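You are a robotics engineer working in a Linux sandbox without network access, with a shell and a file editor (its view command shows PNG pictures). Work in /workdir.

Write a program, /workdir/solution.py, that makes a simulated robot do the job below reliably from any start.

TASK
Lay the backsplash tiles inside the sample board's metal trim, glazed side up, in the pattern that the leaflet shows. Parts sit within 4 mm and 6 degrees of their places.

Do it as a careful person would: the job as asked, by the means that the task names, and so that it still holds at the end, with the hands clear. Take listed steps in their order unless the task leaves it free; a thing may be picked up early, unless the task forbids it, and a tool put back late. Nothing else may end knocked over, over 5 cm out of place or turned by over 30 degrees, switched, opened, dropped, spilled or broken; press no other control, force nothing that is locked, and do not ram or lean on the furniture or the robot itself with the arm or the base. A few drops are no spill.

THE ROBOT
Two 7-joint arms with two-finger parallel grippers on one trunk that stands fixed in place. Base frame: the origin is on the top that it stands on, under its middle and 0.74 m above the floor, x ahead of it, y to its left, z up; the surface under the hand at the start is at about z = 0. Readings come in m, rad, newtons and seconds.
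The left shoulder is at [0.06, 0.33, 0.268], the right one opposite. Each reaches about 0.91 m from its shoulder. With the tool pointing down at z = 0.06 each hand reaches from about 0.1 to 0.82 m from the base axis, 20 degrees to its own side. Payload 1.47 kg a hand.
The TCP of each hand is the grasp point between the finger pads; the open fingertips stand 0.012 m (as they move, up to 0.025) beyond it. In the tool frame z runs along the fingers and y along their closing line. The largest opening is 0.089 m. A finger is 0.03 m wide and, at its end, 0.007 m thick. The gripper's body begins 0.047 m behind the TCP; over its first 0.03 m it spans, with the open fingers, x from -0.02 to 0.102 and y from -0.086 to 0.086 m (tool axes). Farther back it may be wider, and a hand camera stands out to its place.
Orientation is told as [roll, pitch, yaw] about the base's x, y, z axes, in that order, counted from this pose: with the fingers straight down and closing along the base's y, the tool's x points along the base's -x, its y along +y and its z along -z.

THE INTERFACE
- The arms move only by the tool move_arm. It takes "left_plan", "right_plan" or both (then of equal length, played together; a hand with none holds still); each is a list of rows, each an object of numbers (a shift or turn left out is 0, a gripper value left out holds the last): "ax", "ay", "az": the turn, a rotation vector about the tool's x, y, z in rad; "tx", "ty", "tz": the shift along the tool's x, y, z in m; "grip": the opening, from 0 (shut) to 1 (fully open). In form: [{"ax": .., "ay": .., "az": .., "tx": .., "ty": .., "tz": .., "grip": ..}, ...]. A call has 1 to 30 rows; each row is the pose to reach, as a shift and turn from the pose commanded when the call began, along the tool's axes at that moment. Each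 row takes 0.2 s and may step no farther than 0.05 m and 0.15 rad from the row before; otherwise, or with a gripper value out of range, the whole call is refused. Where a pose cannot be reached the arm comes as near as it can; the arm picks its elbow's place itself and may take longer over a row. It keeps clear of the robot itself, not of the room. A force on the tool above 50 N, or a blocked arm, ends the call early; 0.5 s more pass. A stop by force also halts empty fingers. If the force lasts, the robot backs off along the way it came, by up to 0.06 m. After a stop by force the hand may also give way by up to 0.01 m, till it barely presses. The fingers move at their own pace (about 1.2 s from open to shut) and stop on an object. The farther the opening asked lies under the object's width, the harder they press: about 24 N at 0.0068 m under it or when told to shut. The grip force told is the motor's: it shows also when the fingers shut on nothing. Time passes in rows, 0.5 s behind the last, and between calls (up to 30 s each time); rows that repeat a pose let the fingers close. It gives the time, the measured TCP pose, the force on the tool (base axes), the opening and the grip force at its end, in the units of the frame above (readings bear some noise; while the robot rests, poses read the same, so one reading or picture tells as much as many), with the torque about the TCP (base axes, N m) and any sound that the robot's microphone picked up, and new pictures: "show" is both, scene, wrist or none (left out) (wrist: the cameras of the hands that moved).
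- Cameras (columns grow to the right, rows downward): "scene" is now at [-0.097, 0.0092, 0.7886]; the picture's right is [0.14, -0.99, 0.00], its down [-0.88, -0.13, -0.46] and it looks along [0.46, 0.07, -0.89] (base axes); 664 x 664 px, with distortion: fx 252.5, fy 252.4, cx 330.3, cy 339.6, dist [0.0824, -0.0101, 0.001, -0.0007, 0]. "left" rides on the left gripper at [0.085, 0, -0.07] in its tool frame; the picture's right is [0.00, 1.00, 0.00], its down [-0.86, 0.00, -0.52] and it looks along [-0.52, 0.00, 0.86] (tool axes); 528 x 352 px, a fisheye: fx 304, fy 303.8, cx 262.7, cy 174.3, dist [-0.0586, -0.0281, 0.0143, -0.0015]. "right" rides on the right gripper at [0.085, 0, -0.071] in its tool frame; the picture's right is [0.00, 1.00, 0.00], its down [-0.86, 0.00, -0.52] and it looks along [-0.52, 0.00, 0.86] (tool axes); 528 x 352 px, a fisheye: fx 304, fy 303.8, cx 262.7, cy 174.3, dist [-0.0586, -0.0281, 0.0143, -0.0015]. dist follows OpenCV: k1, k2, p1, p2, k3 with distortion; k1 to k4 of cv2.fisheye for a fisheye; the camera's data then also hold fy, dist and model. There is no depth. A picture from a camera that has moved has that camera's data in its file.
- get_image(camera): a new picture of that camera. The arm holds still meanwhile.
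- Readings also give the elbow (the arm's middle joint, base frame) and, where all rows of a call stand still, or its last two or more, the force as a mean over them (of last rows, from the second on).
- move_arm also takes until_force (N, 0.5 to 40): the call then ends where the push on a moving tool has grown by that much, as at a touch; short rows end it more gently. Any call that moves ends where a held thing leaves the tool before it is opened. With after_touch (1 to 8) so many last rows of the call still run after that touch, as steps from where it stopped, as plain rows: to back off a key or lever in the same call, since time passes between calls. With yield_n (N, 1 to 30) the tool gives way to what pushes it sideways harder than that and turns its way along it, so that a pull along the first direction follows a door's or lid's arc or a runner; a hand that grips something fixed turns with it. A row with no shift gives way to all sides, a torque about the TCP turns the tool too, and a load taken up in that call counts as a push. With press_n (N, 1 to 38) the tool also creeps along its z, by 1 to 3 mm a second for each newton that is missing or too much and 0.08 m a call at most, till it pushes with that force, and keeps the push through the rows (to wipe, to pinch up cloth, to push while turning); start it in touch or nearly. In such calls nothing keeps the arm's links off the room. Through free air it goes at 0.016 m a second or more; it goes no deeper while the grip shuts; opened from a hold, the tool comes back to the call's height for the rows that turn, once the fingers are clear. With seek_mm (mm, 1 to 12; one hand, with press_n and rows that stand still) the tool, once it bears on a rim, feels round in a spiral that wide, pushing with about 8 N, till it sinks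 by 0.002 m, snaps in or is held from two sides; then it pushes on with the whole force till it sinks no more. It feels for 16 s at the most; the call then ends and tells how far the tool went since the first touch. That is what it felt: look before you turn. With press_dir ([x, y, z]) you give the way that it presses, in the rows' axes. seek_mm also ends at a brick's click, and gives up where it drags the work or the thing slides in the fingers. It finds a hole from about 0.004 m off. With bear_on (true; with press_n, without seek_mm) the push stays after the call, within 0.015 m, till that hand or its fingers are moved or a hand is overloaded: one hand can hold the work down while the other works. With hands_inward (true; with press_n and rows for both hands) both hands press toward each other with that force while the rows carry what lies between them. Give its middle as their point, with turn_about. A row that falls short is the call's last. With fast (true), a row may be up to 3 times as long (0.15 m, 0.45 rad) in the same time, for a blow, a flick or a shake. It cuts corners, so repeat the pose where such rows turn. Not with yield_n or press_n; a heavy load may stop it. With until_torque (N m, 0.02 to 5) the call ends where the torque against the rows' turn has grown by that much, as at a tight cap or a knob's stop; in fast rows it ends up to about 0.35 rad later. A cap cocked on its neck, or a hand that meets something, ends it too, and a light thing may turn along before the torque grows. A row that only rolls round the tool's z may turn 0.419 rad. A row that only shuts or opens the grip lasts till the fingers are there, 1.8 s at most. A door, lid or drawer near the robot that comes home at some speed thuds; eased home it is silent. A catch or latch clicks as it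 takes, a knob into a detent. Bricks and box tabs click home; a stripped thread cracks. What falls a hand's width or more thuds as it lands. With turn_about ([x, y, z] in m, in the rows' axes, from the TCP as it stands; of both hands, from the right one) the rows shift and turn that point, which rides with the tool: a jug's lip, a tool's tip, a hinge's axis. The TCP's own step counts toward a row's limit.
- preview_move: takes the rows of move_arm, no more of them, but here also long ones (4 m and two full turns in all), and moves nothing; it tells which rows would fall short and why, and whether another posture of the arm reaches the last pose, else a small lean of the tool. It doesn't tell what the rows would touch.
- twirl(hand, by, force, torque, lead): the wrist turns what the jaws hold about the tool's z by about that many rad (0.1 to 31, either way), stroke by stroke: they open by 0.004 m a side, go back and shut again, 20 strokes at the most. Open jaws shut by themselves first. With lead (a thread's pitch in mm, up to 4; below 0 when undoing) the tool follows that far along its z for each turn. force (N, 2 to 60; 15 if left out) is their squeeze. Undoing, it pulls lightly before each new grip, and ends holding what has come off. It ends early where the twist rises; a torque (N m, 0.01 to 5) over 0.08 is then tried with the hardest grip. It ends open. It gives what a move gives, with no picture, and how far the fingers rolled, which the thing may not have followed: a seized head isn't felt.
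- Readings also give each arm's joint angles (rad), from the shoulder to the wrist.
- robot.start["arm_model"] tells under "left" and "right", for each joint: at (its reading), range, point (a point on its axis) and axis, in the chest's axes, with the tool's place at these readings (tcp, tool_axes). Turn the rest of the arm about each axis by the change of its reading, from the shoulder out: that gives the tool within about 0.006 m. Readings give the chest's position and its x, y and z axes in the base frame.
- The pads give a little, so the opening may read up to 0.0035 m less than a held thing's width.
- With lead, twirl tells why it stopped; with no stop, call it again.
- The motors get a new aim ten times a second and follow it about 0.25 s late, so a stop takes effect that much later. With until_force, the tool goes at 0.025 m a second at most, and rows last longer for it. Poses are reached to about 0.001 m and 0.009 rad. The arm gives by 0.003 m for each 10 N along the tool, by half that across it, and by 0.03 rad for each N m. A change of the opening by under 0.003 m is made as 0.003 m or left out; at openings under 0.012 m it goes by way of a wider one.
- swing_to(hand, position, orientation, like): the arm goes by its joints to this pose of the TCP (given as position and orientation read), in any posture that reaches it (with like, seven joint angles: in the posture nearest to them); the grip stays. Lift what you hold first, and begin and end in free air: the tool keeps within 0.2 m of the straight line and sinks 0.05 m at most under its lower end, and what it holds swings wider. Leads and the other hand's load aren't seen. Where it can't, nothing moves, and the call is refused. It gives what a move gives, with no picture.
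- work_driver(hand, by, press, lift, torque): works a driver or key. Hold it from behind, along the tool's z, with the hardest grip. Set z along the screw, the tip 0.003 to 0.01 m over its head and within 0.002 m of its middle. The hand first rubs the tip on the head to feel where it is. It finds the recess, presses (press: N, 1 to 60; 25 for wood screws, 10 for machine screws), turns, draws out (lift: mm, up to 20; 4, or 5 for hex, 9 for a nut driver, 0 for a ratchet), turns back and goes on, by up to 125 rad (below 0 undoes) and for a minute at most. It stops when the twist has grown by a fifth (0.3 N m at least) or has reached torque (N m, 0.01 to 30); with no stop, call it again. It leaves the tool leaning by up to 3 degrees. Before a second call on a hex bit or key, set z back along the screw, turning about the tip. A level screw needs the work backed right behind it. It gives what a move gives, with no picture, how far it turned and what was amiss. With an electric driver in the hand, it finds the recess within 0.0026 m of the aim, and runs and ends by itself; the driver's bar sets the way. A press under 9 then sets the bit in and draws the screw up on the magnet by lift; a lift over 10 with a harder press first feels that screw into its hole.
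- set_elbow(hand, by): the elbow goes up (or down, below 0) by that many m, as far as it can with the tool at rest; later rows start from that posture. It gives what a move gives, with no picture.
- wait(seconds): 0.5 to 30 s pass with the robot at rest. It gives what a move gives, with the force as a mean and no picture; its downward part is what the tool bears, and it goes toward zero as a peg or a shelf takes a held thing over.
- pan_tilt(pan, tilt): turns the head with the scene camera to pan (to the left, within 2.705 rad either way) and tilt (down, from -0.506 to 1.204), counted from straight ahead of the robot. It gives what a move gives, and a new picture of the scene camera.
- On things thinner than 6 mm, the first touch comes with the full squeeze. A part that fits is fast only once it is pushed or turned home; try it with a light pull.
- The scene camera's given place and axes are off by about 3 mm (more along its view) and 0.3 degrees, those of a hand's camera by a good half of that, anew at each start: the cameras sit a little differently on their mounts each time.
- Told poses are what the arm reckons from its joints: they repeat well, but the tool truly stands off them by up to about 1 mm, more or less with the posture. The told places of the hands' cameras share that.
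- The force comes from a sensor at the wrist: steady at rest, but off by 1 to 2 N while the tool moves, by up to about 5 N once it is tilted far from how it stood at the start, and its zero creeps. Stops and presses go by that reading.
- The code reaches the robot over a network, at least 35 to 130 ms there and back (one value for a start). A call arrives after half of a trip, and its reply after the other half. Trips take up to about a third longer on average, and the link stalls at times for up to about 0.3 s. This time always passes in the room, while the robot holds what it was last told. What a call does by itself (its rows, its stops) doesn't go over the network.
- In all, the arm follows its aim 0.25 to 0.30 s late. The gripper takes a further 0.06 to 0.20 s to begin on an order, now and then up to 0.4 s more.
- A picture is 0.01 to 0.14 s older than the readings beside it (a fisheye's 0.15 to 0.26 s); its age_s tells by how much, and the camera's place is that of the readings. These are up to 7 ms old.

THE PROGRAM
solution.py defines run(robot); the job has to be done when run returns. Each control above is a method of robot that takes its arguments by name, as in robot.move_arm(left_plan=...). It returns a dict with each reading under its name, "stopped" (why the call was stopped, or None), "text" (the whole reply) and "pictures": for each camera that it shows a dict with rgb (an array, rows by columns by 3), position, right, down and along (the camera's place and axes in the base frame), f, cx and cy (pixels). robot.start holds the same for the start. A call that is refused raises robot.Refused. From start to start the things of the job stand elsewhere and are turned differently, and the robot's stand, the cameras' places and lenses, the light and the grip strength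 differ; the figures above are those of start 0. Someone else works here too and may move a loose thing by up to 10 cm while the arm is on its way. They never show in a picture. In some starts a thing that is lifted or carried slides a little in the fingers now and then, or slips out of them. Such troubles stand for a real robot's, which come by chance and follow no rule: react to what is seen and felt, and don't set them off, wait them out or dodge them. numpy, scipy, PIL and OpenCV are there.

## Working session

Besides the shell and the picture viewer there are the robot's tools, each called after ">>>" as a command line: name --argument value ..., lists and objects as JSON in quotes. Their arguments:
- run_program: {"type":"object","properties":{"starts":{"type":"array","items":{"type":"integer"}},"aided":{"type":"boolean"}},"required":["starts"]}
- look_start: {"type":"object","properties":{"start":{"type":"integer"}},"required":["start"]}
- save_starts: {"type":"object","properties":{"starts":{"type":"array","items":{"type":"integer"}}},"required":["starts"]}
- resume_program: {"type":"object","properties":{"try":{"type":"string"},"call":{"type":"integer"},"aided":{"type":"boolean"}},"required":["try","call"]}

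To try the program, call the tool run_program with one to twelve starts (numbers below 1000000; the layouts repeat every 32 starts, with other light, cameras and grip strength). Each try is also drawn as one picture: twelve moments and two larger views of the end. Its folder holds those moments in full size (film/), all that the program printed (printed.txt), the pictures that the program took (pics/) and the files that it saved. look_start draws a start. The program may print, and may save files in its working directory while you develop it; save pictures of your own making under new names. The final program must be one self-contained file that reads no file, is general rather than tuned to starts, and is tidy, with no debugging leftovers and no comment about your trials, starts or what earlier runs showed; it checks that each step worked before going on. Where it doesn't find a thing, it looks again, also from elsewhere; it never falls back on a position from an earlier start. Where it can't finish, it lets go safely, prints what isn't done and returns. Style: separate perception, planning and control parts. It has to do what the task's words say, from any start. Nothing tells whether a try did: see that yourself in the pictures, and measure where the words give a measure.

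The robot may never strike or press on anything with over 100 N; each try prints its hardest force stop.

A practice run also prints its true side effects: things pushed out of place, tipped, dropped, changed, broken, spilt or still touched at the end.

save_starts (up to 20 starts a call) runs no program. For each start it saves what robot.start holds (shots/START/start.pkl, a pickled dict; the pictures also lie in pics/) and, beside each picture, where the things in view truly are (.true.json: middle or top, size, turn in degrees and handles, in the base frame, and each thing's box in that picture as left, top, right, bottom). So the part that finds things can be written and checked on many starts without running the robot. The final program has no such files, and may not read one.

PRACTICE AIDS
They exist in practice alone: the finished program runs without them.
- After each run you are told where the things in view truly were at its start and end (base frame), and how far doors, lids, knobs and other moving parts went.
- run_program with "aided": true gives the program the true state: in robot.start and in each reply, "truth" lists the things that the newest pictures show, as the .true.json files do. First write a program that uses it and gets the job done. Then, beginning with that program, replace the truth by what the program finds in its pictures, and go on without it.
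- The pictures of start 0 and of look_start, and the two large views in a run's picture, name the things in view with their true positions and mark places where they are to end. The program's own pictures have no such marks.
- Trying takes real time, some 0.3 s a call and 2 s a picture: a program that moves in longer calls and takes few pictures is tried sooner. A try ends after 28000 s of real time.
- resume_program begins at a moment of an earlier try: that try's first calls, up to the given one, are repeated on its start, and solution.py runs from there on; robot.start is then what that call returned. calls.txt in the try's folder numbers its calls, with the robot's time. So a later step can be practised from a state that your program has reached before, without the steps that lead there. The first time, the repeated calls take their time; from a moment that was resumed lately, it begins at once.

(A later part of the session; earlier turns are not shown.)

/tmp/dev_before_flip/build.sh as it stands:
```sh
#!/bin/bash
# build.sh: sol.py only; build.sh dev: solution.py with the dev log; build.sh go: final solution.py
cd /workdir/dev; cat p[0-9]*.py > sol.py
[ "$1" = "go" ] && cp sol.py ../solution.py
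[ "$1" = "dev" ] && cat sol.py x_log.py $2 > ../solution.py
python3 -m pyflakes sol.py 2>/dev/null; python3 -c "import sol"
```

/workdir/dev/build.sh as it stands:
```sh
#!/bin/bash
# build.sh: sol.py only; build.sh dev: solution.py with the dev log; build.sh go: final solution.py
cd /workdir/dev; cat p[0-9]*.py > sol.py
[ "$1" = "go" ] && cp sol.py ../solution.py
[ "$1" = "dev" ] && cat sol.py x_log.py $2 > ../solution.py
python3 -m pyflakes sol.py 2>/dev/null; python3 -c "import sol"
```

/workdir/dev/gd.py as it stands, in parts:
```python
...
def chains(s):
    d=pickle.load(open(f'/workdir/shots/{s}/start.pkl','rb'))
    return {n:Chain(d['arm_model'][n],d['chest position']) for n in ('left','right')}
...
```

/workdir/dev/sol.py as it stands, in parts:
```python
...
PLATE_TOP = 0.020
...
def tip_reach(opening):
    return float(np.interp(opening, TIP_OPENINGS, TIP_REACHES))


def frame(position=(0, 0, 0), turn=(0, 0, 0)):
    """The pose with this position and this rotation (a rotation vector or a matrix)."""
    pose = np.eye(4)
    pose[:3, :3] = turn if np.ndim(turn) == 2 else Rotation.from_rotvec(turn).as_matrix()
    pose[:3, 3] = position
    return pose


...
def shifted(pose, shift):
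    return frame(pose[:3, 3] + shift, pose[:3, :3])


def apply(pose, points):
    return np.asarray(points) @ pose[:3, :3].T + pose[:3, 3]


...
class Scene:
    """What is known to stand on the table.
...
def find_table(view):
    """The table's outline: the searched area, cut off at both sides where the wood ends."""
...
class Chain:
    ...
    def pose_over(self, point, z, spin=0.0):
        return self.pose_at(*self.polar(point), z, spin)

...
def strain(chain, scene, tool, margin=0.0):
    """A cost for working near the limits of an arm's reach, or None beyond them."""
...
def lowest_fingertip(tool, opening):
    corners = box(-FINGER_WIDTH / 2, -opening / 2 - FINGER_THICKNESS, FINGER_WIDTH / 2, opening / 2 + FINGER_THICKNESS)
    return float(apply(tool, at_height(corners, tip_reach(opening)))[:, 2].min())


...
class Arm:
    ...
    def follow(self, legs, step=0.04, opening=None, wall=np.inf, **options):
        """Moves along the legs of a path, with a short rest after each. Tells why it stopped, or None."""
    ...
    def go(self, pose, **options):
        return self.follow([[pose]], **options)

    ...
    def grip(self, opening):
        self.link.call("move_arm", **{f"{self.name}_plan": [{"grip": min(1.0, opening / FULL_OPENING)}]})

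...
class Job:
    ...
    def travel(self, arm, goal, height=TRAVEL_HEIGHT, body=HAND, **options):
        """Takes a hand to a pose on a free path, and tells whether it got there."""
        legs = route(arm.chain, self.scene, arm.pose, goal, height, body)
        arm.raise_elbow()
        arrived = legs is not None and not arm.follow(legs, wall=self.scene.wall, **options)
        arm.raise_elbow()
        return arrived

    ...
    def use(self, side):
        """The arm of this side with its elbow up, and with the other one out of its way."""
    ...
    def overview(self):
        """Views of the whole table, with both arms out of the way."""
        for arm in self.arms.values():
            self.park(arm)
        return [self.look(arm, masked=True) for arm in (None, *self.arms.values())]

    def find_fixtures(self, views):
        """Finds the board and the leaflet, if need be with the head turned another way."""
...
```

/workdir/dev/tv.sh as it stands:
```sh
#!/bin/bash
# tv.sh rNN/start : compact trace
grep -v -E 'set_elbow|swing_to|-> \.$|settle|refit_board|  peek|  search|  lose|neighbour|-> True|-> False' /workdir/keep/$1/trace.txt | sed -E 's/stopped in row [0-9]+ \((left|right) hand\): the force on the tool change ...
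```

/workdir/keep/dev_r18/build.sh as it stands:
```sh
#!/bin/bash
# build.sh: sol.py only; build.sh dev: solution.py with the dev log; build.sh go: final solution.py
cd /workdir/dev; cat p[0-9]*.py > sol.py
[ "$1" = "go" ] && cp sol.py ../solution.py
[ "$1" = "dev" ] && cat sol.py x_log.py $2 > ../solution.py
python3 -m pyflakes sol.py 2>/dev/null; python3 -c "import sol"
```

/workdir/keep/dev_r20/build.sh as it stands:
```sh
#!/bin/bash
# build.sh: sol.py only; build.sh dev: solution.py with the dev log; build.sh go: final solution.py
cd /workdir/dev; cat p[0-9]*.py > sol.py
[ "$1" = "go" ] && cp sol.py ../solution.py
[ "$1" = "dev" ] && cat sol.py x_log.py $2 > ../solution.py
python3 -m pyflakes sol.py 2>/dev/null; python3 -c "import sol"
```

View /workdir/pics/sheet.png

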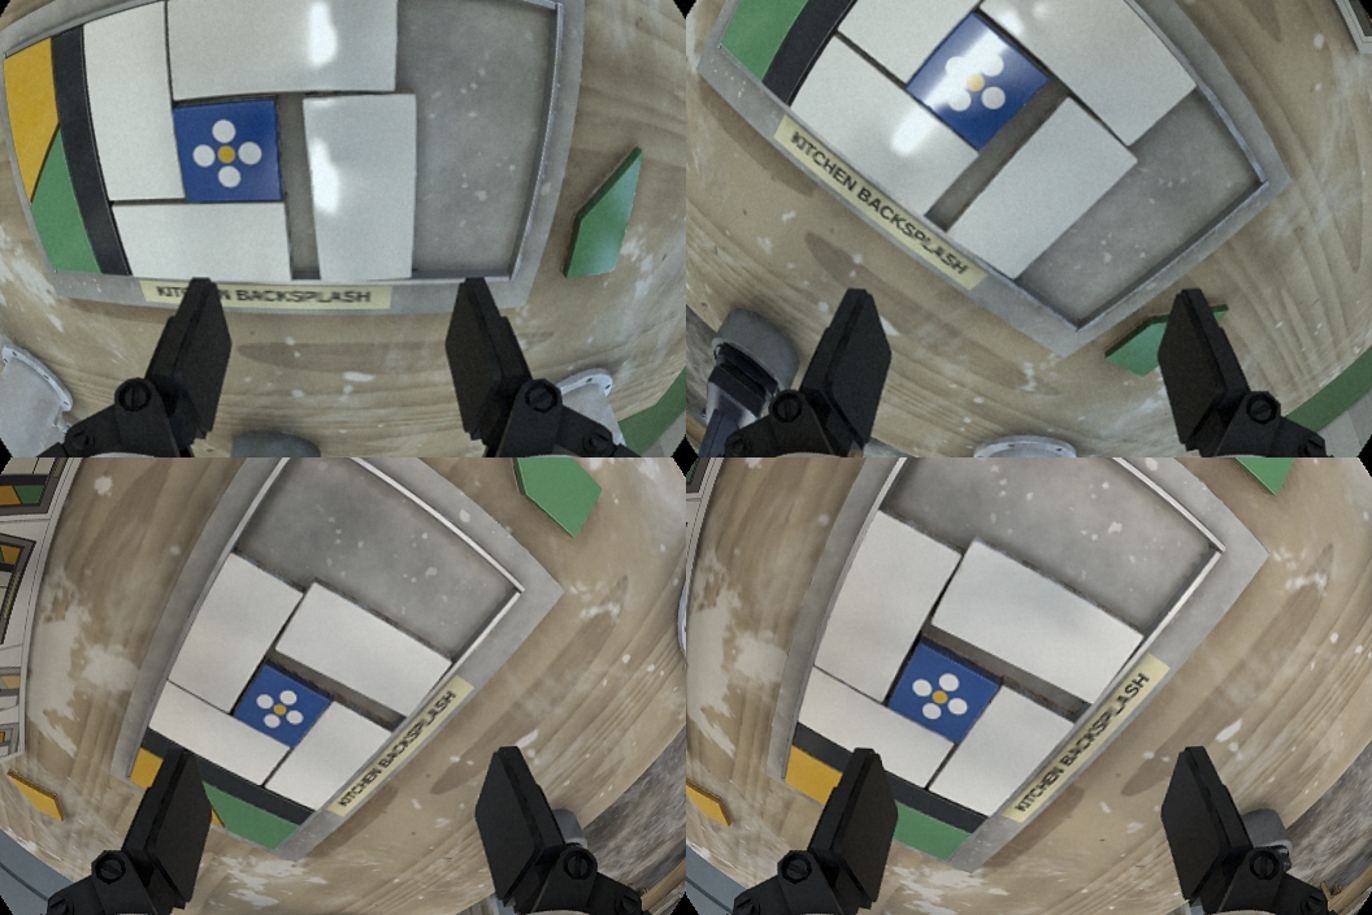

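```bash
cd /workdir/dev; sed -n 95,309p p2a_core.py
```

```text
        inside = (column >= border) & (column < width - border) & (row >= border) & (row < height - border)
        return inside & (mask[row.clip(0, height - 1), column.clip(0, width - 1)] == 0)

    def colours(self, points):
        """Lightness, redness and blueness against the table's wood, and which points are in sight."""
        pixels = self.project(points)
        where = pixels.reshape(-1, pixels.shape[-2], 2).astype(np.float32)
        rgb = cv2.remap(cv2.GaussianBlur(self.rgb, (0, 0), 0.7), where, None, cv2.INTER_LINEAR)
        red, green, blue = np.moveaxis(np.log(rgb + 4).reshape(*pixels.shape[:-1], 3), -1, 0)
        colour = np.stack([(red + green + blue) / 3, red - green, blue - green], axis=-1)
        return (colour - self.wood).astype(np.float32), self.sees(pixels)


# A straight edge of a model. "inward" points across it into the face that it bounds, "facing" is
# the normal of a wall that must be in sight, "brighter" is +1 or -1 where the face's shade is known.
Edge = namedtuple("Edge", "start end inward facing brighter weight")
Fit = namedtuple("Fit", "pose mount support quality spread")


def outline_edges(outline, z, brighter=0, weight=1.0, hole=False):
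    return [Edge(np.append(a, z), np.append(b, z), np.append(n if hole else -n, 0), None, brighter, weight)
            for a, b, n in zip(*sides(outline))]


def wall_edges(outline, z, weight, hole=False):
    return [Edge(np.append(a, z), np.append(b, z), np.array([0, 0, 1.0]), np.append(-n if hole else n, 0),
                 -1 if hole else 0, weight) for a, b, n in zip(*sides(outline))]


def face_edges(kind, brighter, pose=np.eye(4)):
    return outline_edges(footprint(pose, inset(KINDS[kind].outline, EASED_BY[0])), pose[2, 3] - EASED_BY[1], brighter)


def tile_edges(kind):
    """The edges of the upper face, those where the walls' colour changes, and those at the bottom."""
    shape = KINDS[kind]
    depth = {FACE_UP: GLAZE_DEPTH, FACE_DOWN: THICKNESS - GLAZE_DEPTH, ON_EDGE: shape.height}[shape.lie]
    brighter = 0 if shape.lie == FACE_DOWN else {"white": 1, "liner": -1}.get(shape.glaze, 0)
    change = wall_edges(shape.outline, -depth, 0.5)
    if kind == "liner":
        # Its face and walls are equally dark: of a wall in sight, the glaze's lower end shows best.
        change = [edge._replace(brighter=-1, weight=1.0) for edge in change]
    return face_edges(kind, brighter) + change + wall_edges(shape.outline, -shape.height, 0.3)


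BOARD_EDGES = (outline_edges(TRIM_INSIDE, TRIM_SHOULDER, 1, hole=True)
               + outline_edges(TRIM_OUTSIDE, TRIM_SHOULDER, 1, 0.6)
               + outline_edges(PLATE, PLATE_TOP - 0.0005) + outline_edges(LABEL, PLATE_TOP + 0.0006)
               + wall_edges(TRIM_INSIDE, PLATE_TOP, 0.3, hole=True))
BOARD_EDGES[14] = BOARD_EDGES[14]._replace(facing=np.array([0, -0.87, 0.5]))
LEAFLET_EDGES = [edge._replace(start=apply(SHEET, edge.start), end=apply(SHEET, edge.end),
                               inward=apply(SHEET, edge.inward))
                 for edge in outline_edges(box(-LEAFLET_WIDTH / 2, 0, LEAFLET_WIDTH / 2, LEAFLET_LENGTH), 0.0, 1)]


class EdgeSamples:
    """Points along a model's edges in one view, each with the picture's steps across it."""

    STEP = 0.5

    def __init__(self, view, camera, mask, edges, pose, window):
        self.view = view
        eye = apply(inverse(pose), camera[:3, 3])
        rows = []
        for number, edge in edges:
            if edge.facing is not None and (eye - edge.start) @ edge.facing < 0.002:
                continue
            length = np.linalg.norm(edge.end - edge.start)
            spacing = 7 * np.linalg.norm(eye - (edge.start + edge.end) / 2) / view.focal[0]
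            count = int(np.clip(length / spacing, 3, 40))
            along = (edge.end - edge.start) / length
            rows += [(*(edge.start + along * s), *along, *edge.inward, number, edge.brighter, edge.weight)
                     for s in (np.arange(count) + 1.0) * length / (count + 1)]
        rows = np.array(rows).reshape(-1, 12)
        self.tried = rows[:, 9].astype(int)
        pixels, ahead, inside = (view.project(apply(pose, rows[:, :3] + 1e-4 * d), camera)
                                 for d in (0.0, rows[:, 3:6], rows[:, 6:9]))
        tangent = (ahead - pixels) / (np.linalg.norm(ahead - pixels, axis=1, keepdims=True) + 1e-12)
        normal = tangent[:, ::-1] * [1, -1]
        normal *= np.where(((inside - pixels) * normal).sum(axis=1, keepdims=True) < 0, -1, 1)
        keep = view.sees(pixels, mask, border=4)
        rows, tangent = rows[keep], tangent[keep]
        self.points, self.pixels, self.normal = rows[:, :3], pixels[keep], normal[keep]
        self.edge, self.weight = rows[:, 9].astype(int), rows[:, 11]
        self.offsets, self.strengths = self._steps(tangent, rows[:, 10], window)

    def _steps(self, tangent, brighter, window):
        across = np.arange(-window - 3, window + 3.01, self.STEP)
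        grid = (self.pixels[:, None, None] + across[None, :, None, None] * self.normal[:, None, None]
                + np.arange(-3, 3.1)[None, None, :, None] * tangent[:, None, None])
        profiles = np.array([map_coordinates(channel, [grid[..., 1], grid[..., 0]], order=1, mode="nearest")
                             for channel in self.view.channels]).mean(axis=-1)
        slopes = gaussian_filter1d(profiles, 0.6 / self.STEP, axis=-1, order=1) / self.STEP
        size = np.sqrt((slopes ** 2).sum(axis=0))
        before, peak, after = size[:, :-2], size[:, 1:-1], size[:, 2:]
        offsets = across[1:-1] + self.STEP * 0.5 * (before - after) / np.minimum(before - 2 * peak + after, -1e-6)
        contrast = peak / (profiles[0][:, 1:-1] + 30)
        contrast *= np.where(slopes[0][:, 1:-1] * brighter[:, None] < -0.5 * peak, 0.3, 1.0)
        strengths = contrast ** 2 / (contrast ** 2 + 0.028 ** 2) * (1 + contrast.clip(0, 0.2)) / 1.2
        strengths *= (peak > before) & (peak >= after)
        best = np.argsort(-strengths, axis=1)[:, :int(3 + window / 2)]
        return np.take_along_axis(offsets, best, 1), np.take_along_axis(strengths, best, 1)

    def shifts(self, pose, camera):
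        """How far the points move across their edges, in pixels, under other poses."""
        return ((self.view.project(apply(pose, self.points), camera) - self.pixels) * self.normal).sum(axis=1)

    def match(self, shifts, width):
        """For shifted points: how well each meets a step, and how far off that step is."""
        misses = self.offsets - shifts[:, None]
        scores = self.strengths * np.exp(-0.5 * (misses / width) ** 2)
        best = scores.argmax(axis=1)[:, None]
        return np.take_along_axis(scores, best, 1)[:, 0], np.take_along_axis(misses, best, 1)[:, 0]


class EdgeFitter:
    """Fits a model's pose, and on request the camera's mount, to the edges in some views.

    The twelve parameters are a shift and a turn of the model, then of the camera, each in its own
    frame. "sigma" tells how well each is known beforehand; 0 keeps it fixed.
    """

    def __init__(self, views, edges, pose, sigma, blockers=()):
        self.edges, self.start, self.parts = [], pose, []
        self.sigma = np.pad(np.asarray(sigma, float), (0, 12 - len(sigma)))
        self.values = np.zeros(12)
        self.add(views, edges, blockers)

    def add(self, views, edges, blockers):
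        """Adds edges to the model. They aren't looked for behind the blockers, which are given by their corners."""
        for view in views:
            mask = view.hidden.copy()
            for corners in blockers:
                view.cover(mask, corners, 2)
            self.parts.append((view, mask, list(enumerate(edges, len(self.edges)))))
        self.edges += edges
        return self

    def _poses(self, values):
        return self.start @ frame(values[:3], values[3:6]), frame(values[6:9], values[9:])

    def _sample(self, window):
        pose, mount = self._poses(self.values)
        return [EdgeSamples(view, view.pose @ mount, mask, edges, pose, window) for view, mask, edges in self.parts]

    def _shifts(self, samples, values):
        pose, mount = self._poses(values)
        return [s.shifts(pose, s.view.pose @ mount) for s in samples]

    def _jacobian(self, samples, free):
        here = np.concatenate(self._shifts(samples, self.values))
        return np.column_stack([(np.concatenate(self._shifts(samples, self.values + 1e-5 * np.eye(12)[i])) - here)
                                / 1e-5 for i in free])

    def search(self, reach):
        """Tries a grid of poses within the reach of up to three parameters, coarse to fine."""
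        free = np.flatnonzero(reach)
        reach = np.asarray(reach, float)[free]
        for _ in range(4):
            samples = self._sample(1)
            if sum(len(s.points) for s in samples) < 6:
                break
            jacobian = self._jacobian(samples, free)
            travel = np.percentile(np.abs(jacobian), 97, axis=0) * reach
            counts = np.ceil(travel / 0.9).clip(1, 8).astype(int)
            width = max(0.9, float((travel / counts).max()) * 0.8)
            window = int(min(40, np.abs(jacobian * reach).sum(axis=1).max() + 2))
            samples = self._sample(window)
            bins = np.arange(-window, window + 0.01, 0.5)
            table = np.vstack([(s.strengths[:, None] * np.exp(-0.5 * (
                (s.offsets[:, None] - bins[None, :, None]) / width) ** 2)).max(axis=2) * s.weight[:, None]
                for s in samples]).astype(np.float32)
            grid = np.stack(np.meshgrid(*[np.linspace(-r, r, 2 * n + 1) for r, n in zip(reach, counts)]), -1)
            grid = grid.reshape(-1, len(free))
            index = np.rint((grid @ jacobian.T + window) * 2).astype(int).clip(0, len(bins) - 1)
            scores = table[np.arange(len(table)), index].sum(axis=1)
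            scores *= 1 - 0.02 * ((grid / reach) ** 2).sum(axis=1)
            self.values[free] += grid[scores.argmax()]
            if width <= 1.0:
                break
            reach = reach / counts * 1.5
        return self

    def refine(self, widths=(1.5, 1.0, 0.7)):
        """Robust least squares on the nearest steps."""
        free = np.flatnonzero(self.sigma)
        prior = np.diag(self.sigma[free] ** -2)
        information = prior
        for width in widths:
            samples = self._sample(int(2 * width) + 2)
            jacobian = self._jacobian(samples, free)
            for _ in range(4):
                matches = [s.match(d, width) for s, d in zip(samples, self._shifts(samples, self.values))]
                scores, misses = np.concatenate(matches, axis=1)
                weights = scores * np.concatenate([s.weight for s in samples]) / 0.8 ** 2
                information = jacobian.T @ (jacobian * weights[:, None]) + prior
                self.values[free] += np.linalg.solve(
                    information, jacobian.T @ (weights * misses) - prior @ self.values[free])
        return self._result(samples, free, information)

    def _result(self, samples, free, information):
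        scores = np.concatenate([s.match(d, 1.0)[0] for s, d in zip(samples, self._shifts(samples, self.values))])
        edge = np.concatenate([s.edge for s in samples])
        weight = np.concatenate([s.weight for s in samples])
        seen = np.bincount(edge, minlength=len(self.edges))
        support = np.bincount(edge, scores, len(self.edges)) / np.maximum(seen, 1)
        tried = np.bincount(np.concatenate([s.tried for s in samples]), minlength=len(self.edges))
        support[seen < np.maximum(2, 0.15 * tried)] = np.nan
        main = weight >= 0.6
        spread = np.zeros(12)
        spread[free] = np.sqrt(np.diag(np.linalg.inv(information)))
        quality = float(scores[main].mean()) if main.sum() >= 6 else 0.0
        return Fit(*self._poses(self.values), support, quality, spread)
```

```bash
cd /workdir; dev/tv.sh r28/112 150 | grep -v "refit_held\|picture\|stop: touch\|  pick\|^  ->\|preview\|stop: None" | awk '/^fill 2/{p=1} p' | cut -c1-135 | head -170
```

```text
fill 2
 carry left Carry left liner(502.3 501.5 12.0 | 176.59 t0.0)q0.92 hold(0.0 0.0 20.7 | -90.00 t0.0) o0.038 c0.00 to(355.8 88.1 32.0 | 90
   update liner (502.3 501.5 12.0 | 176.59 t0.0) -> liner(504.3 502.0 12.0 | 176.48 t0.0)q0.85 on board 
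  DROP liner (425.5 282.4 59.0 | 96.95 t0.0)
  put_away left liner(504.3 502.0 12.0 | 176.48 t0.0)q0.92 (0.1 0.0 20.3 | -90.00 t0.0) [(504.3 502.0 12.0 | 176.48 t0.0)]
     choose_tiles  -> [liner(428.9 294.2 18.3 | 115.56 t7.3)q0.79]
 carry left Carry left liner(428.9 294.2 18.3 | 115.56 t7.3)q0.79 hold(0.0 15.0 20.7 | -90.00 t0.0) o0.038 c0.22 to(355.8 88.1 32.0 | 9
   update liner (428.9 294.2 18.3 | 115.56 t7.3) -> liner(427.8 292.0 19.0 | 115.12 t7.6)q0.74 on board 
   update yellow (520.2 297.5 12.0 | -94.06 t0.0) -> yellow(521.5 297.8 27.1 | -102.50 t20.9)q0.31 on board 
   update green (349.7 357.2 12.0 | -107.15 t0.0) -> green(349.7 357.5 12.0 | -106.51 t0.0)q0.75 on board 
  insert left liner(427.8 292.0 19.0 | 115.12 t7.6)q0.79 (15.1 -0.0 20.7 | -90.00 t0.0) 2
   entry [1.8 0. ] after []
   entry [2.1 1.5] after [array([ 1.2, -0.4,  7.8])]
   entry [2.1 2.1] after [array([1.7, 0.3, 8.3])]
   entry [ 2.1 -2.1] after [array([1.8, 1.6, 9. ])]
   entry [2.1 2.4] after [array([ 2. , -1.7,  8.6])]
   entry [ 2.4 -2.4] after [array([2. , 2.6, 8.9])]
  put_away left liner(427.8 292.0 19.0 | 115.12 t7.6)q0.79 (15.0 -0.5 20.3 | -90.12 t0.0) []
   set_down left liner(427.8 292.0 19.0 | 115.12 t7.6)q0.79 (15.0 -0.5 20.3 | -90.12 t0.0) (180.0 77.5 12.0 | 160.12 t0.0)
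    update liner (180.5 77.3 12.0 | 160.11 t0.0) -> liner(181.2 78.5 12.0 | 160.37 t0.0)q0.86 on board 
  check_board 
   laid 0 -1.2,-2.5,0.3 -> -0.4,-0.5,0.8
   laid 1 -0.5,0.3,0.1 -> -0.6,0.5,0.1
 carry left Carry left liner(181.2 78.5 12.0 | 160.37 t0.0)q0.79 hold(0.0 0.0 20.7 | 90.00 t0.0) o0.038 c0.00 to(355.6 88.5 32.0 | -89.
   update liner (181.2 78.5 12.0 | 160.37 t0.0) -> liner(190.1 79.3 12.0 | 153.52 t0.0)q0.00 on board 
   refute liner(181.2 78.5 12.0 | 160.37 t0.0)q0.79
      choose_tiles  -> [liner(107.7 86.6 12.0 | 161.23 t0.0)q0.89]
 carry right Carry right liner(107.7 86.6 12.0 | 161.23 t0.0)q0.89 hold(0.0 -15.0 20.7 | -90.00 t0.0) o0.038 c0.22 to(355.6 88.5 32.0 |
   update liner (107.7 86.6 12.0 | 161.23 t0.0) -> liner(106.1 86.0 12.0 | 161.17 t0.0)q0.82 on board 
  #194 stop: stopped in row 4 (right hand): the held thing left the tool [0.1232, 0.0997, 0.0798] F [0.0, 0.0, -0.1] w 0.0 []
  put_away right liner(106.1 86.0 12.0 | 161.17 t0.0)q0.89 (-15.0 0.0 21.0 | -90.00 t0.0) [(106.1 86.0 12.0 | 161.17 t0.0)]
     choose_tiles  -> [liner(209.8 -132.5 12.0 | -7.31 t0.0)q0.49]
 carry right Carry right liner(209.8 -132.5 12.0 | -7.31 t0.0)q0.49 hold(0.0 -15.0 20.7 | 90.00 t0.0) o0.038 c0.22 to(355.6 88.5 32.0 |
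   update liner (209.8 -132.5 12.0 | -7.31 t0.0) -> liner(223.5 -120.4 17.2 | -6.74 t4.5)q0.01 on board 
   refute liner(209.8 -132.5 12.0 | -7.31 t0.0)q0.49
      choose_tiles  -> [liner on edge(321.0 -407.4 24.0 | 80.85 t0.0)q0.55]
 topple right Toppling right liner on edge(321.0 -407.4 24.0 | 80.85 t0.0)q0.55 from(317.5 -429.1 40.4 | -9.15 t0.0) to(322.3 -399.5 46
  update liner on edge (321.0 -407.4 24.0 | 80.85 t0.0) -> liner on edge(326.5 -418.8 24.0 | 74.14 t0.0)q0.00 on board 
  refute liner on edge(321.0 -407.4 24.0 | 80.85 t0.0)q0.55
     choose_tiles  -> [liner(320.4 -176.6 12.0 | 89.24 t0.0)q0.47]
 carry right Carry right liner(327.2 -441.5 12.0 | 81.04 t0.0)q0.90 hold(0.0 0.0 20.7 | -90.00 t0.0) o0.038 c0.00 to(355.6 88.5 32.0 | 
   update liner (327.2 -441.5 12.0 | 81.04 t0.0) -> liner(324.7 -440.0 12.0 | 80.83 t0.0)q0.53 on board 
  insert right liner(324.7 -440.0 12.0 | 80.83 t0.0)q0.90 (0.1 0.0 21.0 | -90.00 t0.0) 2
   entry [2.4 0. ] after []
  seat right liner(324.7 -440.0 12.0 | 80.83 t0.0)q0.90 (0.7 0.3 20.7 | -89.90 t0.0) 2
   laid 2 -1.1,0.2,0.1 -> 0.3,0.2,-0.3
fill 3
 carry left Carry left white(518.7 148.1 12.0 | 22.42 t0.0)q0.88 hold(0.0 0.0 18.6 | -90.00 t0.0) o0.063 c0.00 to(378.8 48.9 32.0 | 89.
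   update white (518.7 148.1 12.0 | 22.42 t0.0) -> white(519.4 148.5 12.0 | 22.95 t0.0)q0.91 on board 
  insert left white(519.4 148.5 12.0 | 22.95 t0.0)q0.88 (0.2 0.0 18.9 | -90.00 t0.0) 3
   entry [ 2.7 -1.8] after []
  seat left white(519.4 148.5 12.0 | 22.95 t0.0)q0.88 (1.1 -0.4 19.0 | -90.14 t0.0) 3
   laid 3 -1.2,0.7,0.2 -> -1.4,0.8,-0.1
fill 4
 carry right Carry right white(525.0 -199.3 12.0 | 177.09 t0.0)q0.95 hold(0.0 0.0 18.6 | -90.00 t0.0) o0.063 c0.13 to(305.5 25.4 32.0 |
   update white (525.0 -199.3 12.0 | 177.09 t0.0) -> white(524.7 -199.1 12.0 | 176.12 t0.0)q0.95 on board 
  #267 stop: stopped in row 14 (right hand): the held thing left the tool [0.3165, 0.0148, 0.0784] F [0.4, -0.4, 0.0] w 0.0184 []
  put_away right white(524.7 -199.1 12.0 | 176.12 t0.0)q0.95 (0.5 0.0 18.9 | -90.00 t0.0) [(524.7 -199.1 12.0 | 176.12 t0.0)]
     choose_tiles  -> [white(348.9 -17.6 38.5 | 178.87 t7.8)q0.83]
 carry left Carry left white(348.9 -17.6 38.5 | 178.87 t7.8)q0.83 hold(0.0 0.0 18.6 | 90.00 t0.0) o0.063 c0.00 to(305.5 25.4 32.0 | -17
   update white (348.9 -17.6 38.5 | 178.87 t7.8) -> white(349.6 -17.4 38.7 | 179.09 t7.6)q0.40 on board (17.8 -6.0 38.7 | -90.99 t7.6)
   refute white(348.9 -17.6 38.5 | 178.87 t7.8)q0.83
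      choose_tiles  -> [white(349.5 -17.5 37.9 | -0.71 t6.8)q0.47]
 carry left Carry left white(349.5 -17.5 37.9 | -0.71 t6.8)q0.47 hold(0.0 -12.0 18.6 | -90.00 t0.0) o0.063 c0.18 to(305.5 25.4 32.0 | 0
   update white (349.5 -17.5 37.9 | -0.71 t6.8) -> white(349.4 -17.7 38.6 | -0.85 t7.4)q0.42 on board (18.1 -6.2 38.6 | 89.08 t7.4)
   refute white(349.5 -17.5 37.9 | -0.71 t6.8)q0.47
      choose_tiles  -> []
      choose_tiles  -> [white(540.1 99.1 12.0 | 16.79 t0.0)q0.57]
 carry left Carry left white(234.5 242.3 12.0 | 127.31 t0.0)q0.93 hold(0.0 -24.0 18.6 | 90.00 t0.0) o0.063 c0.36 to(305.5 25.4 32.0 | -
   update white (234.5 242.3 12.0 | 127.31 t0.0) -> white(235.8 242.7 12.0 | 127.01 t0.0)q0.91 on board 
  insert left white(235.8 242.7 12.0 | 127.01 t0.0)q0.93 (24.4 -0.0 18.9 | 90.00 t0.0) 4
   entry [2.1 0. ] after []
   entry [2.1 0. ] after []
   entry [2.1 0. ] after []
   entry [2.1 0. ] after []
   entry [2.1 0. ] after []
   entry [ 2.4 -1.8] after [array([ 2.2, -0.2, 11.3])]
  put_away left white(235.8 242.7 12.0 | 127.01 t0.0)q0.93 (24.7 -0.5 18.8 | 89.85 t0.0) [(235.8 242.7 12.0 | 127.01 t0.0)]
   set_down left white(235.8 242.7 12.0 | 127.01 t0.0)q0.93 (24.7 -0.5 18.8 | 89.85 t0.0) (235.8 242.7 12.0 | 127.01 t0.0)
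    update white (236.5 242.6 12.0 | 127.27 t0.0) -> white(236.3 243.7 12.0 | 126.69 t0.0)q0.90 on board 
  check_board 
   laid 0 -0.9,-1.4,0.5 -> -0.6,-0.4,0.6
   laid 1 -0.6,0.3,0.3 -> -0.8,0.4,0.0
   laid 2 -0.1,0.2,-0.2 -> -0.1,0.2,-0.2
   laid 3 -1.3,0.8,-0.0 -> -1.6,0.6,-0.4
 carry left Carry left white(236.3 243.7 12.0 | 126.69 t0.0)q0.93 hold(0.0 -24.0 18.6 | -90.00 t0.0) o0.063 c0.36 to(305.5 25.5 32.0 | 
   update white (236.3 243.7 12.0 | 126.69 t0.0) -> white(236.5 243.2 12.0 | 126.65 t0.0)q0.78 on board 
  insert left white(236.5 243.2 12.0 | 126.65 t0.0)q0.93 (-24.4 0.0 18.5 | -90.00 t0.0) 4
   entry [2.1 0. ] after []
   entry [ 2.4 -1.8] after [array([ 2. ,  0.3, 12.2])]
   entry [ 2.4 -2.1] after [array([ 2.7, -1.5, 12.2])]
   entry [2.7 1.8] after [array([ 2.7, -1.8, 12.3])]
   entry [ 2.7 -2.4] after [array([ 2.5,  2. , 12.1])]
   entry [ 2.4 -2.1] after [array([ 2.7, -1.8, 12.1])]
  put_away left white(236.5 243.2 12.0 | 126.65 t0.0)q0.93 (-26.4 -0.5 18.0 | -89.62 t0.0) [(236.5 243.2 12.0 | 126.65 t0.0)]
   set_down left white(236.5 243.2 12.0 | 126.65 t0.0)q0.93 (-26.4 -0.5 18.0 | -89.62 t0.0) (236.5 243.2 12.0 | 126.65 t0.0)
    update white (236.6 243.1 12.0 | 126.73 t0.0) -> white(238.0 244.4 12.0 | 126.87 t0.0)q0.88 on board 
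  check_board 
   laid 0 -0.7,-0.7,0.6 -> -0.6,-0.5,0.7
   laid 1 -0.7,0.4,0.1 -> -0.8,0.4,0.1
   laid 2 -0.1,0.2,-0.2 -> -0.1,0.2,-0.2
   laid 3 -1.5,0.7,-0.3 -> -1.7,0.7,-0.3
 carry right Carry right white(238.0 244.4 12.0 | 126.87 t0.0)q0.93 hold(0.0 0.0 18.6 | -90.00 t0.0) o0.063 c0.00 to(305.7 25.3 32.0 | 
   update white (238.0 244.4 12.0 | 126.87 t0.0) -> white(236.5 243.3 12.0 | 126.78 t0.0)q0.77 on board 
  #397 stop: stopped in row 4 (right hand): the held thing left the tool [0.2417, 0.2236, 0.0786] F [-0.2, 0.1, 0.1] w 0.018 []
  put_away right white(236.5 243.3 12.0 | 126.78 t0.0)q0.93 (-0.3 0.0 18.9 | -90.00 t0.0) [(236.5 243.3 12.0 | 126.78 t0.0)]
     choose_tiles  -> [white(234.3 266.2 12.0 | 131.84 t0.0)q0.93]
 carry left Carry left white(540.1 99.1 12.0 | 16.79 t0.0)q0.57 hold(0.0 24.0 18.6 | -90.00 t0.0) o0.063 c0.83 to(305.7 25.3 32.0 | 0.1
   update white (540.1 99.1 12.0 | 16.79 t0.0) -> white(550.4 95.1 12.0 | 18.26 t0.0)q0.11 on board 
   refute white(540.1 99.1 12.0 | 16.79 t0.0)q0.57
      choose_tiles  -> [white(201.0 -212.7 24.0 | 84.85 t0.0)q0.64]
 carry left Carry left white(201.0 -212.7 24.0 | 84.85 t0.0)q0.64 hold(0.0 -12.0 18.6 | 90.00 t0.0) o0.063 c0.18 to(305.7 25.3 32.0 | -
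   update white (201.0 -212.7 24.0 | 84.85 t0.0) -> white(207.1 -225.0 24.0 | 84.70 t0.0)q0.12 on board 
   refute white(201.0 -212.7 24.0 | 84.85 t0.0)q0.64
      choose_tiles  -> []
      choose_tiles  -> [white(348.5 -24.6 32.0 | 179.03 t0.0)q0.87]
 carry right Carry right white(348.5 -24.6 32.0 | 179.03 t0.0)q0.87 hold(0.0 12.0 18.6 | -90.00 t0.0) o0.063 c0.18 to(305.7 25.3 32.0 |
   update white (348.5 -24.6 32.0 | 179.03 t0.0) -> white(349.0 -24.2 32.0 | 179.85 t0.0)q0.86 on board (24.6 -6.8 32.0 | -90.30 t0.0)
  insert right white(349.0 -24.2 32.0 | 179.85 t0.0)q0.87 (12.3 -0.0 18.8 | -90.00 t0.0) 4
   entry [2.1 0. ] after []
  seat right white(349.0 -24.2 32.0 | 179.85 t0.0)q0.87 (12.1 -1.0 18.8 | -89.94 t0.0) 4
   laid 4 -1.4,-1.0,0.3 -> -1.4,-0.5,-0.0
fill 5
 carry right Carry right flower(514.6 -72.4 12.0 | 63.06 t0.0)q0.95 hold(0.0 0.0 18.6 | -0.00 t0.0) o0.063 c0.00 to(354.2 -0.4 32.0 | 8
   update flower (514.6 -72.4 12.0 | 63.06 t0.0) -> flower(513.7 -71.4 12.0 | 62.11 t0.0)q0.86 on board 
  insert right flower(513.7 -71.4 12.0 | 62.11 t0.0)q0.95 (0.4 0.0 19.2 | -0.00 t0.0) 5
   entry [1.2 2.1] after []
  seat right flower(513.7 -71.4 12.0 | 62.11 t0.0)q0.95 (1.1 -0.9 19.1 | 0.05 t0.0) 5
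   laid 5 -1.1,-1.0,-0.3 -> -1.4,-1.0,-0.0
fill 6
 carry right Carry right white(234.3 266.2 12.0 | 131.84 t0.0)q0.93 hold(0.0 -12.0 18.6 | -90.00 t0.0) o0.063 c0.18 to(404.1 -25.9 32.0
   update white (234.3 266.2 12.0 | 131.84 t0.0) -> white(232.7 265.5 12.0 | 131.46 t0.0)q0.85 on board 
  DROP white (326.5 103.8 59.0 | 156.19 t0.0)
  put_away right white(232.7 265.5 12.0 | 131.46 t0.0)q0.93 (-12.1 0.0 18.2 | -90.00 t0.0) [(232.7 265.5 12.0 | 131.46 t0.0)]
     choose_tiles  -> [white(311.5 126.2 44.0 | 155.85 t0.0)q0.84]
 carry left Carry left white(311.5 126.2 44.0 | 155.85 t0.0)q0.84 hold(0.0 0.0 18.6 | 90.00 t0.0) o0.063 c0.00 to(404.1 -25.9 32.0 | 17
   update white (311.5 126.2 44.0 | 155.85 t0.0) -> white(313.3 127.3 44.0 | 155.97 t0.0)q0.84 on board (-127.9 -41.2 44.0 | -113.89 t0
  #487 stop: stopped in row 5 (left hand): the held thing left the tool [0.3776, 0.0193, 0.0775] F [0.7, 0.2, 0.5] w 0.0292 []
  put_away left white(313.3 127.3 44.0 | 155.97 t0.0)q0.84 (0.3 0.0 19.0 | 90.00 t0.0) []
     choose_tiles  -> [white(352.8 62.7 44.0 | 164.61 t0.0)q0.89]
 carry left Carry left white(352.8 62.7 44.0 | 164.61 t0.0)q0.89 hold(0.0 -12.0 18.6 | 90.00 t0.0) o0.063 c0.18 to(404.1 -25.9 32.0 | 1
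   update white (352.8 62.7 44.0 | 164.61 t0.0) -> white(352.6 62.6 44.0 | 164.61 t0.0)q0.89 on board (-63.4 -1.8 44.0 | -105.25 t0.0)
  insert left white(352.6 62.6 44.0 | 164.61 t0.0)q0.89 (12.1 -0.0 18.8 | 90.00 t0.0) 6
   entry [1.2 0. ] after []
  seat left white(352.6 62.6 44.0 | 164.61 t0.0)q0.89 (11.8 -0.2 18.5 | 89.95 t0.0) 6
   laid 6 -1.3,1.0,0.1 -> -1.8,0.5,0.0
fill 7
 drag right Drag right white(179.5 -226.5 12.0 | 84.27 t0.0)q0.95 touch(182.4 -225.4 37.3 | 130.43 t20.2) by [ 0.0638 -0.0127]
  update white (179.5 -226.5 12.0 | 84.27 t0.0) -> white(178.1 -226.5 12.0 | 84.35 t0.0)q0.95 on board 
  update white (242.0 -239.1 12.0 | 84.35 t0.0) -> white(241.6 -239.3 12.0 | 84.28 t0.0)q0.96 on board 
 carry right Carry right white(241.6 -239.3 12.0 | 84.28 t0.0)q0.95 hold(0.0 -12.0 18.6 | -90.00 t0.0) o0.063 c0.18 to(331.6 -49.9 32.0
   update white (241.6 -239.3 12.0 | 84.28 t0.0) -> white(242.0 -239.5 12.0 | 84.31 t0.0)q0.93 on board 
   update liner (320.4 -176.6 12.0 | 89.24 t0.0) -> liner(334.8 -182.1 34.4 | 89.35 t31.8)q0.24 on board 
  DROP white (295.6 -148.6 59.0 | 72.73 t0.0)
  put_away right white(242.0 -239.5 12.0 | 84.31 t0.0)q0.95 (-11.9 0.0 18.5 | -90.00 t0.0) [(242.0 -239.5 12.0 | 84.31 t0.0)]
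     choose_tiles  -> [white(271.6 -205.6 12.0 | 90.54 t0.0)q0.95]
 drag right Drag right white(271.6 -205.6 12.0 | 90.54 t0.0)q0.95 touch(273.1 -208.6 36.4 | 119.59 t0.0) by [ 0.0134 -0.0323]
  update white (271.6 -205.6 12.0 | 90.54 t0.0) -> white(271.7 -205.7 12.0 | 90.70 t0.0)q0.95 on board 
  update white (286.2 -237.1 12.0 | 90.70 t0.0) -> white(286.1 -236.2 12.0 | 93.46 t0.0)q0.96 on board 
 carry right Carry right white(286.1 -236.2 12.0 | 93.46 t0.0)q0.95 hold(0.0 0.0 18.6 | -90.00 t0.0) o0.063 c0.00 to(331.6 -49.9 32.0 |
   update white (286.1 -236.2 12.0 | 93.46 t0.0) -> white(285.7 -236.0 12.0 | 93.50 t0.0)q0.95 on board 
   update liner (320.4 -176.6 12.0 | 89.24 t0.0) -> liner(328.0 -178.6 35.4 | 89.87 t30.8)q0.00 on board 
  insert right white(285.7 -236.0 12.0 | 93.50 t0.0)q0.95 (-0.1 0.0 19.0 | -90.00 t0.0) 7
   entry [0.9 0. ] after []
  seat right white(285.7 -236.0 12.0 | 93.50 t0.0)q0.95 (-0.5 0.3 18.9 | -89.81 t0.0) 7
   laid 7 -1.6,-0.2,0.4 -> -1.8,-0.0,0.5
fill 8
 drag right Drag right liner(320.4 -176.6 12.0 | 89.24 t0.0)q0.47 touch(318.9 -176.6 36.4 | 120.59 t0.0) by [-0.02  0.  ]
  update liner (320.4 -176.6 12.0 | 89.24 t0.0) -> liner(326.7 -164.3 33.5 | 89.67 t31.4)q0.14 on board 
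  refute liner(320.4 -176.6 12.0 | 89.24 t0.0)q0.47
```

```bash
cd /workdir/dev; sed -n '/^def glaze_mark/,$p' p2b_find.py
```

```text
def glaze_mark(view, kind, pose):
    """From 0 to 1, how well the place of a tile's face is seen and has its colour."""
    outline = KINDS[kind].outline
    points = area_points(inset(outline, 0.003), 0.004)
    if kind == "flower":
        points = points[outside_by(outline, points) > -0.009]
    colour, seen = view.colours(apply(pose, at_height(points, 0.0)))
    if seen.mean() < 0.4:
        return 0.0
    return float(ramp(np.percentile(likeness(kind, colour[seen]), 65), 0.0, 0.3) * (0.7 + 0.3 * seen.mean()))


def judge_tile(view, kind, fit):
    """The fitted tile with a mark from 0 to 1 for its edges and its colour together."""
    edges = np.fmax.reduce(fit.support.reshape(-1, 4)[:2])
    unseen = np.isnan(edges).sum()
    if unseen > 1:
        return Tile(kind, fit.pose, 0.0)
    weakest = np.nanmean(edges) if KINDS[kind].lie == ON_EDGE else np.nanmin(edges)
    mark = (np.nanmean(edges) + weakest) / 2 * glaze_mark(view, kind, fit.pose)
    return Tile(kind, fit.pose, float(mark * 0.8 ** unseen))


def resting_pose(kind, pose, supports):
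    """How a tile over this place lies on what is under it."""
    outline = inset(KINDS[kind].outline, 0.0007)
    place = flat(*pose[:2, 3], 0, yaw_of(pose))
    points = np.vstack([rim_points(outline, 0.002), area_points(outline, 0.006)])
    heights = np.zeros(len(points))
    for solid in supports:
        heights = np.maximum(heights, solid.top * (outside_by(solid.outline, footprint(place, points)) < 0))
    if np.ptp(heights) < 0.001:
        return shifted(place, (0, 0, heights.max() + KINDS[kind].height))
    slope_x, slope_y, level = linprog([*KINDS[kind].middle, 1], -at_height(points, 1.0), -heights,
                                      bounds=[(-0.6, 0.6), (-0.6, 0.6), (0, 1)]).x
    return place @ frame((0, 0, level + KINDS[kind].height), (np.arctan(slope_y), -np.arctan(slope_x), 0))


def redness_beside(view, pose):
    """How red the +x side of a tile on its edge is. Such a tile's frame has the unglazed back there."""
    colour, _ = view.colours(apply(pose, [(THICKNESS / 2, y, 0) for y in np.linspace(-0.06, 0.06, 25)]))
    return np.median(colour[:, 1])


def resting_poses(kind, guess, supports):
    """The ways in which a tile could lie near a guess, each with a weight for how likely it is."""
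    gaps = [gap_between(Tile(kind, guess).outline, solid.outline) for solid in supports]
    near, beneath = ([solid for solid, gap in zip(supports, gaps) if gap < most] for most in (0.006, -0.008))
    offsets = 0.0035 * np.array([(0, 0), *disc((0, 0), 1.0)[::2]])[:7 if near else 1]
    rests = [resting_pose(kind, shifted(guess, (*offset, 0)), near) for offset in offsets]
    ways = [(rest, LEANING_WEIGHT if tilt_of(rest) > 0.02 else 1.0)
            for rest in [*rests, resting_pose(kind, guess, beneath)]]
    if tilt_of(guess) > 0.05:
        ways.insert(0, (guess, LEANING_WEIGHT))
    elif tilt_of(rests[0]) > 0.02 and guess[2, 3] > THICKNESS + 0.005:
        ways.append((levelled(guess, max(solid.top for solid in near) + KINDS[kind].height), 0.7))
    distinct = []
    for rest, weight in ways:
        if all(abs(rest[2, 3] - other[2, 3]) > 0.002 or np.linalg.norm(turn_between(rest, other)) > 0.05
               for other, _ in distinct):
            distinct.append((rest, weight))
    return distinct


def fit_tile(view, kind, start, weight, shift, turn, play):
    """Fits a tile near a pose. "play" tells how far its tilt may differ."""
    fitter = EdgeFitter([view], tile_edges(kind), start, planar(0.01, 0.2, max(0.001, 0.04 * play), play))
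    tile = judge_tile(view, kind, fitter.search(planar(shift, turn)).refine((2.0, 1.5, 1.0, 0.7)))
    tile.pose[:3, 3] = view.at_level(tile.pose[:3, 3], (tile.pose if play else start)[2, 3])
    tile.quality *= weight
    if tile.lie == ON_EDGE:
        tile.pose = max(alike_poses(kind, tile.pose), key=lambda pose: redness_beside(view, pose))
        tile.quality *= 0.8 * ramp(redness_beside(view, tile.pose), 0.01, 0.035)
    return tile


def locate_tile(view, kind, guess, supports, shift=0.006, turn=0.1):
    """Fits a tile near a guess, in each way that it could lie there. A leaning one may be rocked to any side."""
    tiles = [fit_tile(view, kind, frame(view.at_level(guess[:3, 3], rest[2, 3]), rest[:3, :3]), weight,
                      shift, turn, 0.02 * (tilt_of(rest) > 0.02))
             for rest, weight in resting_poses(kind, guess, supports)]
    best = max(tiles, key=lambda tile: tile.quality)
    if tilt_of(best.pose) > 0.02 and 0.15 < best.quality < 0.7:
        tiles += [fit_tile(view, kind, best.pose @ frame(turn=(*rock, 0)), LEANING_WEIGHT ** 2, 0.005, 0.08, 0.07)
                  for rock in [(0, 0), *disc((0, 0), 0.17)[::2]]]
    return max(tiles, key=lambda tile: tile.quality)


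def confirms(found, tile):
    """Whether a fit shows the tile. One that lies unmoved on the bare table may have an edge lost in glare."""
    unmoved = found.top < THICKNESS + 0.001 and distance(found.pose, tile.pose) < 0.004
    return found.quality > LEAST_QUALITY * (0.75 if unmoved else 1.0)


def spot_tiles(view, kinds, area, scene, dropped):
    """Candidates for loose tiles of these kinds within an area. Dropped ones may lie on anything."""
    plate, fixed = footprint(scene.board, PLATE), replace(scene, loose=[]).supports()
    layers = [(THICKNESS, fixed * dropped, lambda tile: outside_by(plate, tile.pose[:2, 3]) > 0.01),
              (2 * THICKNESS, scene.supports(), lambda tile: any(map(tile.lies_on, scene.loose))),
              (LAID_TOP + 0.005, fixed, lambda tile: outside_by(plate, tile.pose[:2, 3]) < 0.04)]
    found = []
    for height, supports, is_possible in layers if dropped else layers[:1]:
        chart = Chart(view, flat(0, 0, height), area, 0.003)
        for kind in kinds:
            shape = KINDS[kind]
            is_square = shape.symmetry == 4
            for x, y, yaw in chart.blobs(kind, shape.outline, shape.symmetry, 10 if kind == "white" else 5):
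                guess = Tile(kind, flat(x, y, height, yaw))
                in_upright = any(outside_by(solid.outline, guess.pose[:2, 3]) < 0 for solid in scene.uprights())
                if is_possible(guess) and not in_upright and not any(
                        tile.glaze == guess.glaze and distance(tile.pose, guess.pose) < 0.012
                        for tile in scene.laid_tiles() + scene.loose):
                    found.append(locate_tile(view, kind, guess.pose, supports, turn=0.2 if is_square else 0.1))
    # One that has fallen into a slot hardly stands out from its neighbours by colour.
    found += [locate_tile(view, slot.kind, scene.board @ slot_pose(slot), fixed) for index, slot in enumerate(PATTERN)
              if dropped and index not in scene.laid and slot.kind in kinds]
    for tile in found:
        tile.quality *= 0.7 ** sum(old.kind == tile.kind and np.linalg.norm((old.pose - tile.pose)[:3, 3]) < 0.008
                                   for old in scene.refuted)
    return found


def choose_tiles(candidates, wanted, known=()):
    """The best candidates that aren't each other or a known tile, no more of each glaze than wanted."""
    chosen = []
    for tile in sorted(candidates, key=lambda tile: -tile.quality):
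        same = any(gap_between(tile.outline, other.outline) < -0.012 and abs(tile.top - other.top) < 0.007
                   or tile.glaze == other.glaze and distance(tile.pose, other.pose) < 0.02
                   for other in [*chosen, *known])
        enough = sum(other.glaze == tile.glaze for other in chosen) >= wanted[tile.glaze]
        if tile.quality > LEAST_QUALITY and not same and not enough:
            chosen.append(tile)
    return chosen
```

```bash
cd /workdir/dev; cat > x_touch.py <<'E'


def _do(self):
    views = self.overview()
    board, leaflet = self.find_fixtures(views)
    self.scene = Scene(board, leaflet, find_table(views[0]), [chain.base for chain in self.chains.values()])
    rng=np.random.default_rng(3);res={}
    for side in self.arms:
        arm=self.use(side);first=True
        for name,opening,lean,n in (('tilt',0.0,(0.04,0.06,0),24),('wide',0.049,(0,0,0),40)):
          for k in range(n):
            p=apply(board,(*rng.uniform((-0.05,-0.02),(0.05,0.02)),0))
            touch=arm.chain.pose_over(p,PLATE_TOP+tip_reach(opening),rng.choice([1.6,1.4]))@frame(turn=lean)
            if strain(arm.chain,self.scene,touch,0.005) is None: continue
            if first: self.travel(arm,shifted(touch,(0,0,0.02)),opening=opening)
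            else: arm.follow([[shifted(arm.pose,(0,0,0.015)),shifted(touch,(0,0,0.015))]],opening=opening)
            first=False
            if abs(arm.opening-opening)>0.002: arm.go(shifted(touch,(0,0,0.02)));arm.grip(opening)
            s=arm.go(shifted(touch,(0,0,-0.007)),step=0.003,until_force=2.5)
            res.setdefault((side,name),[]).append((bool(s and '50 N' in s),(lowest_fingertip(arm.pose,opening)-PLATE_TOP)*1000))
        arm.go(shifted(arm.pose,(0,0,0.05)))
    for k,v in res.items(): v=np.array(v);print(k,len(v),'spikes',v[:,0].sum(),'%.2f +- %.2f'%(v[:,1].mean(),v[:,1].std()))
Job.do=_do
E
./build.sh dev x_touch.py
```

```text
(no output)
```

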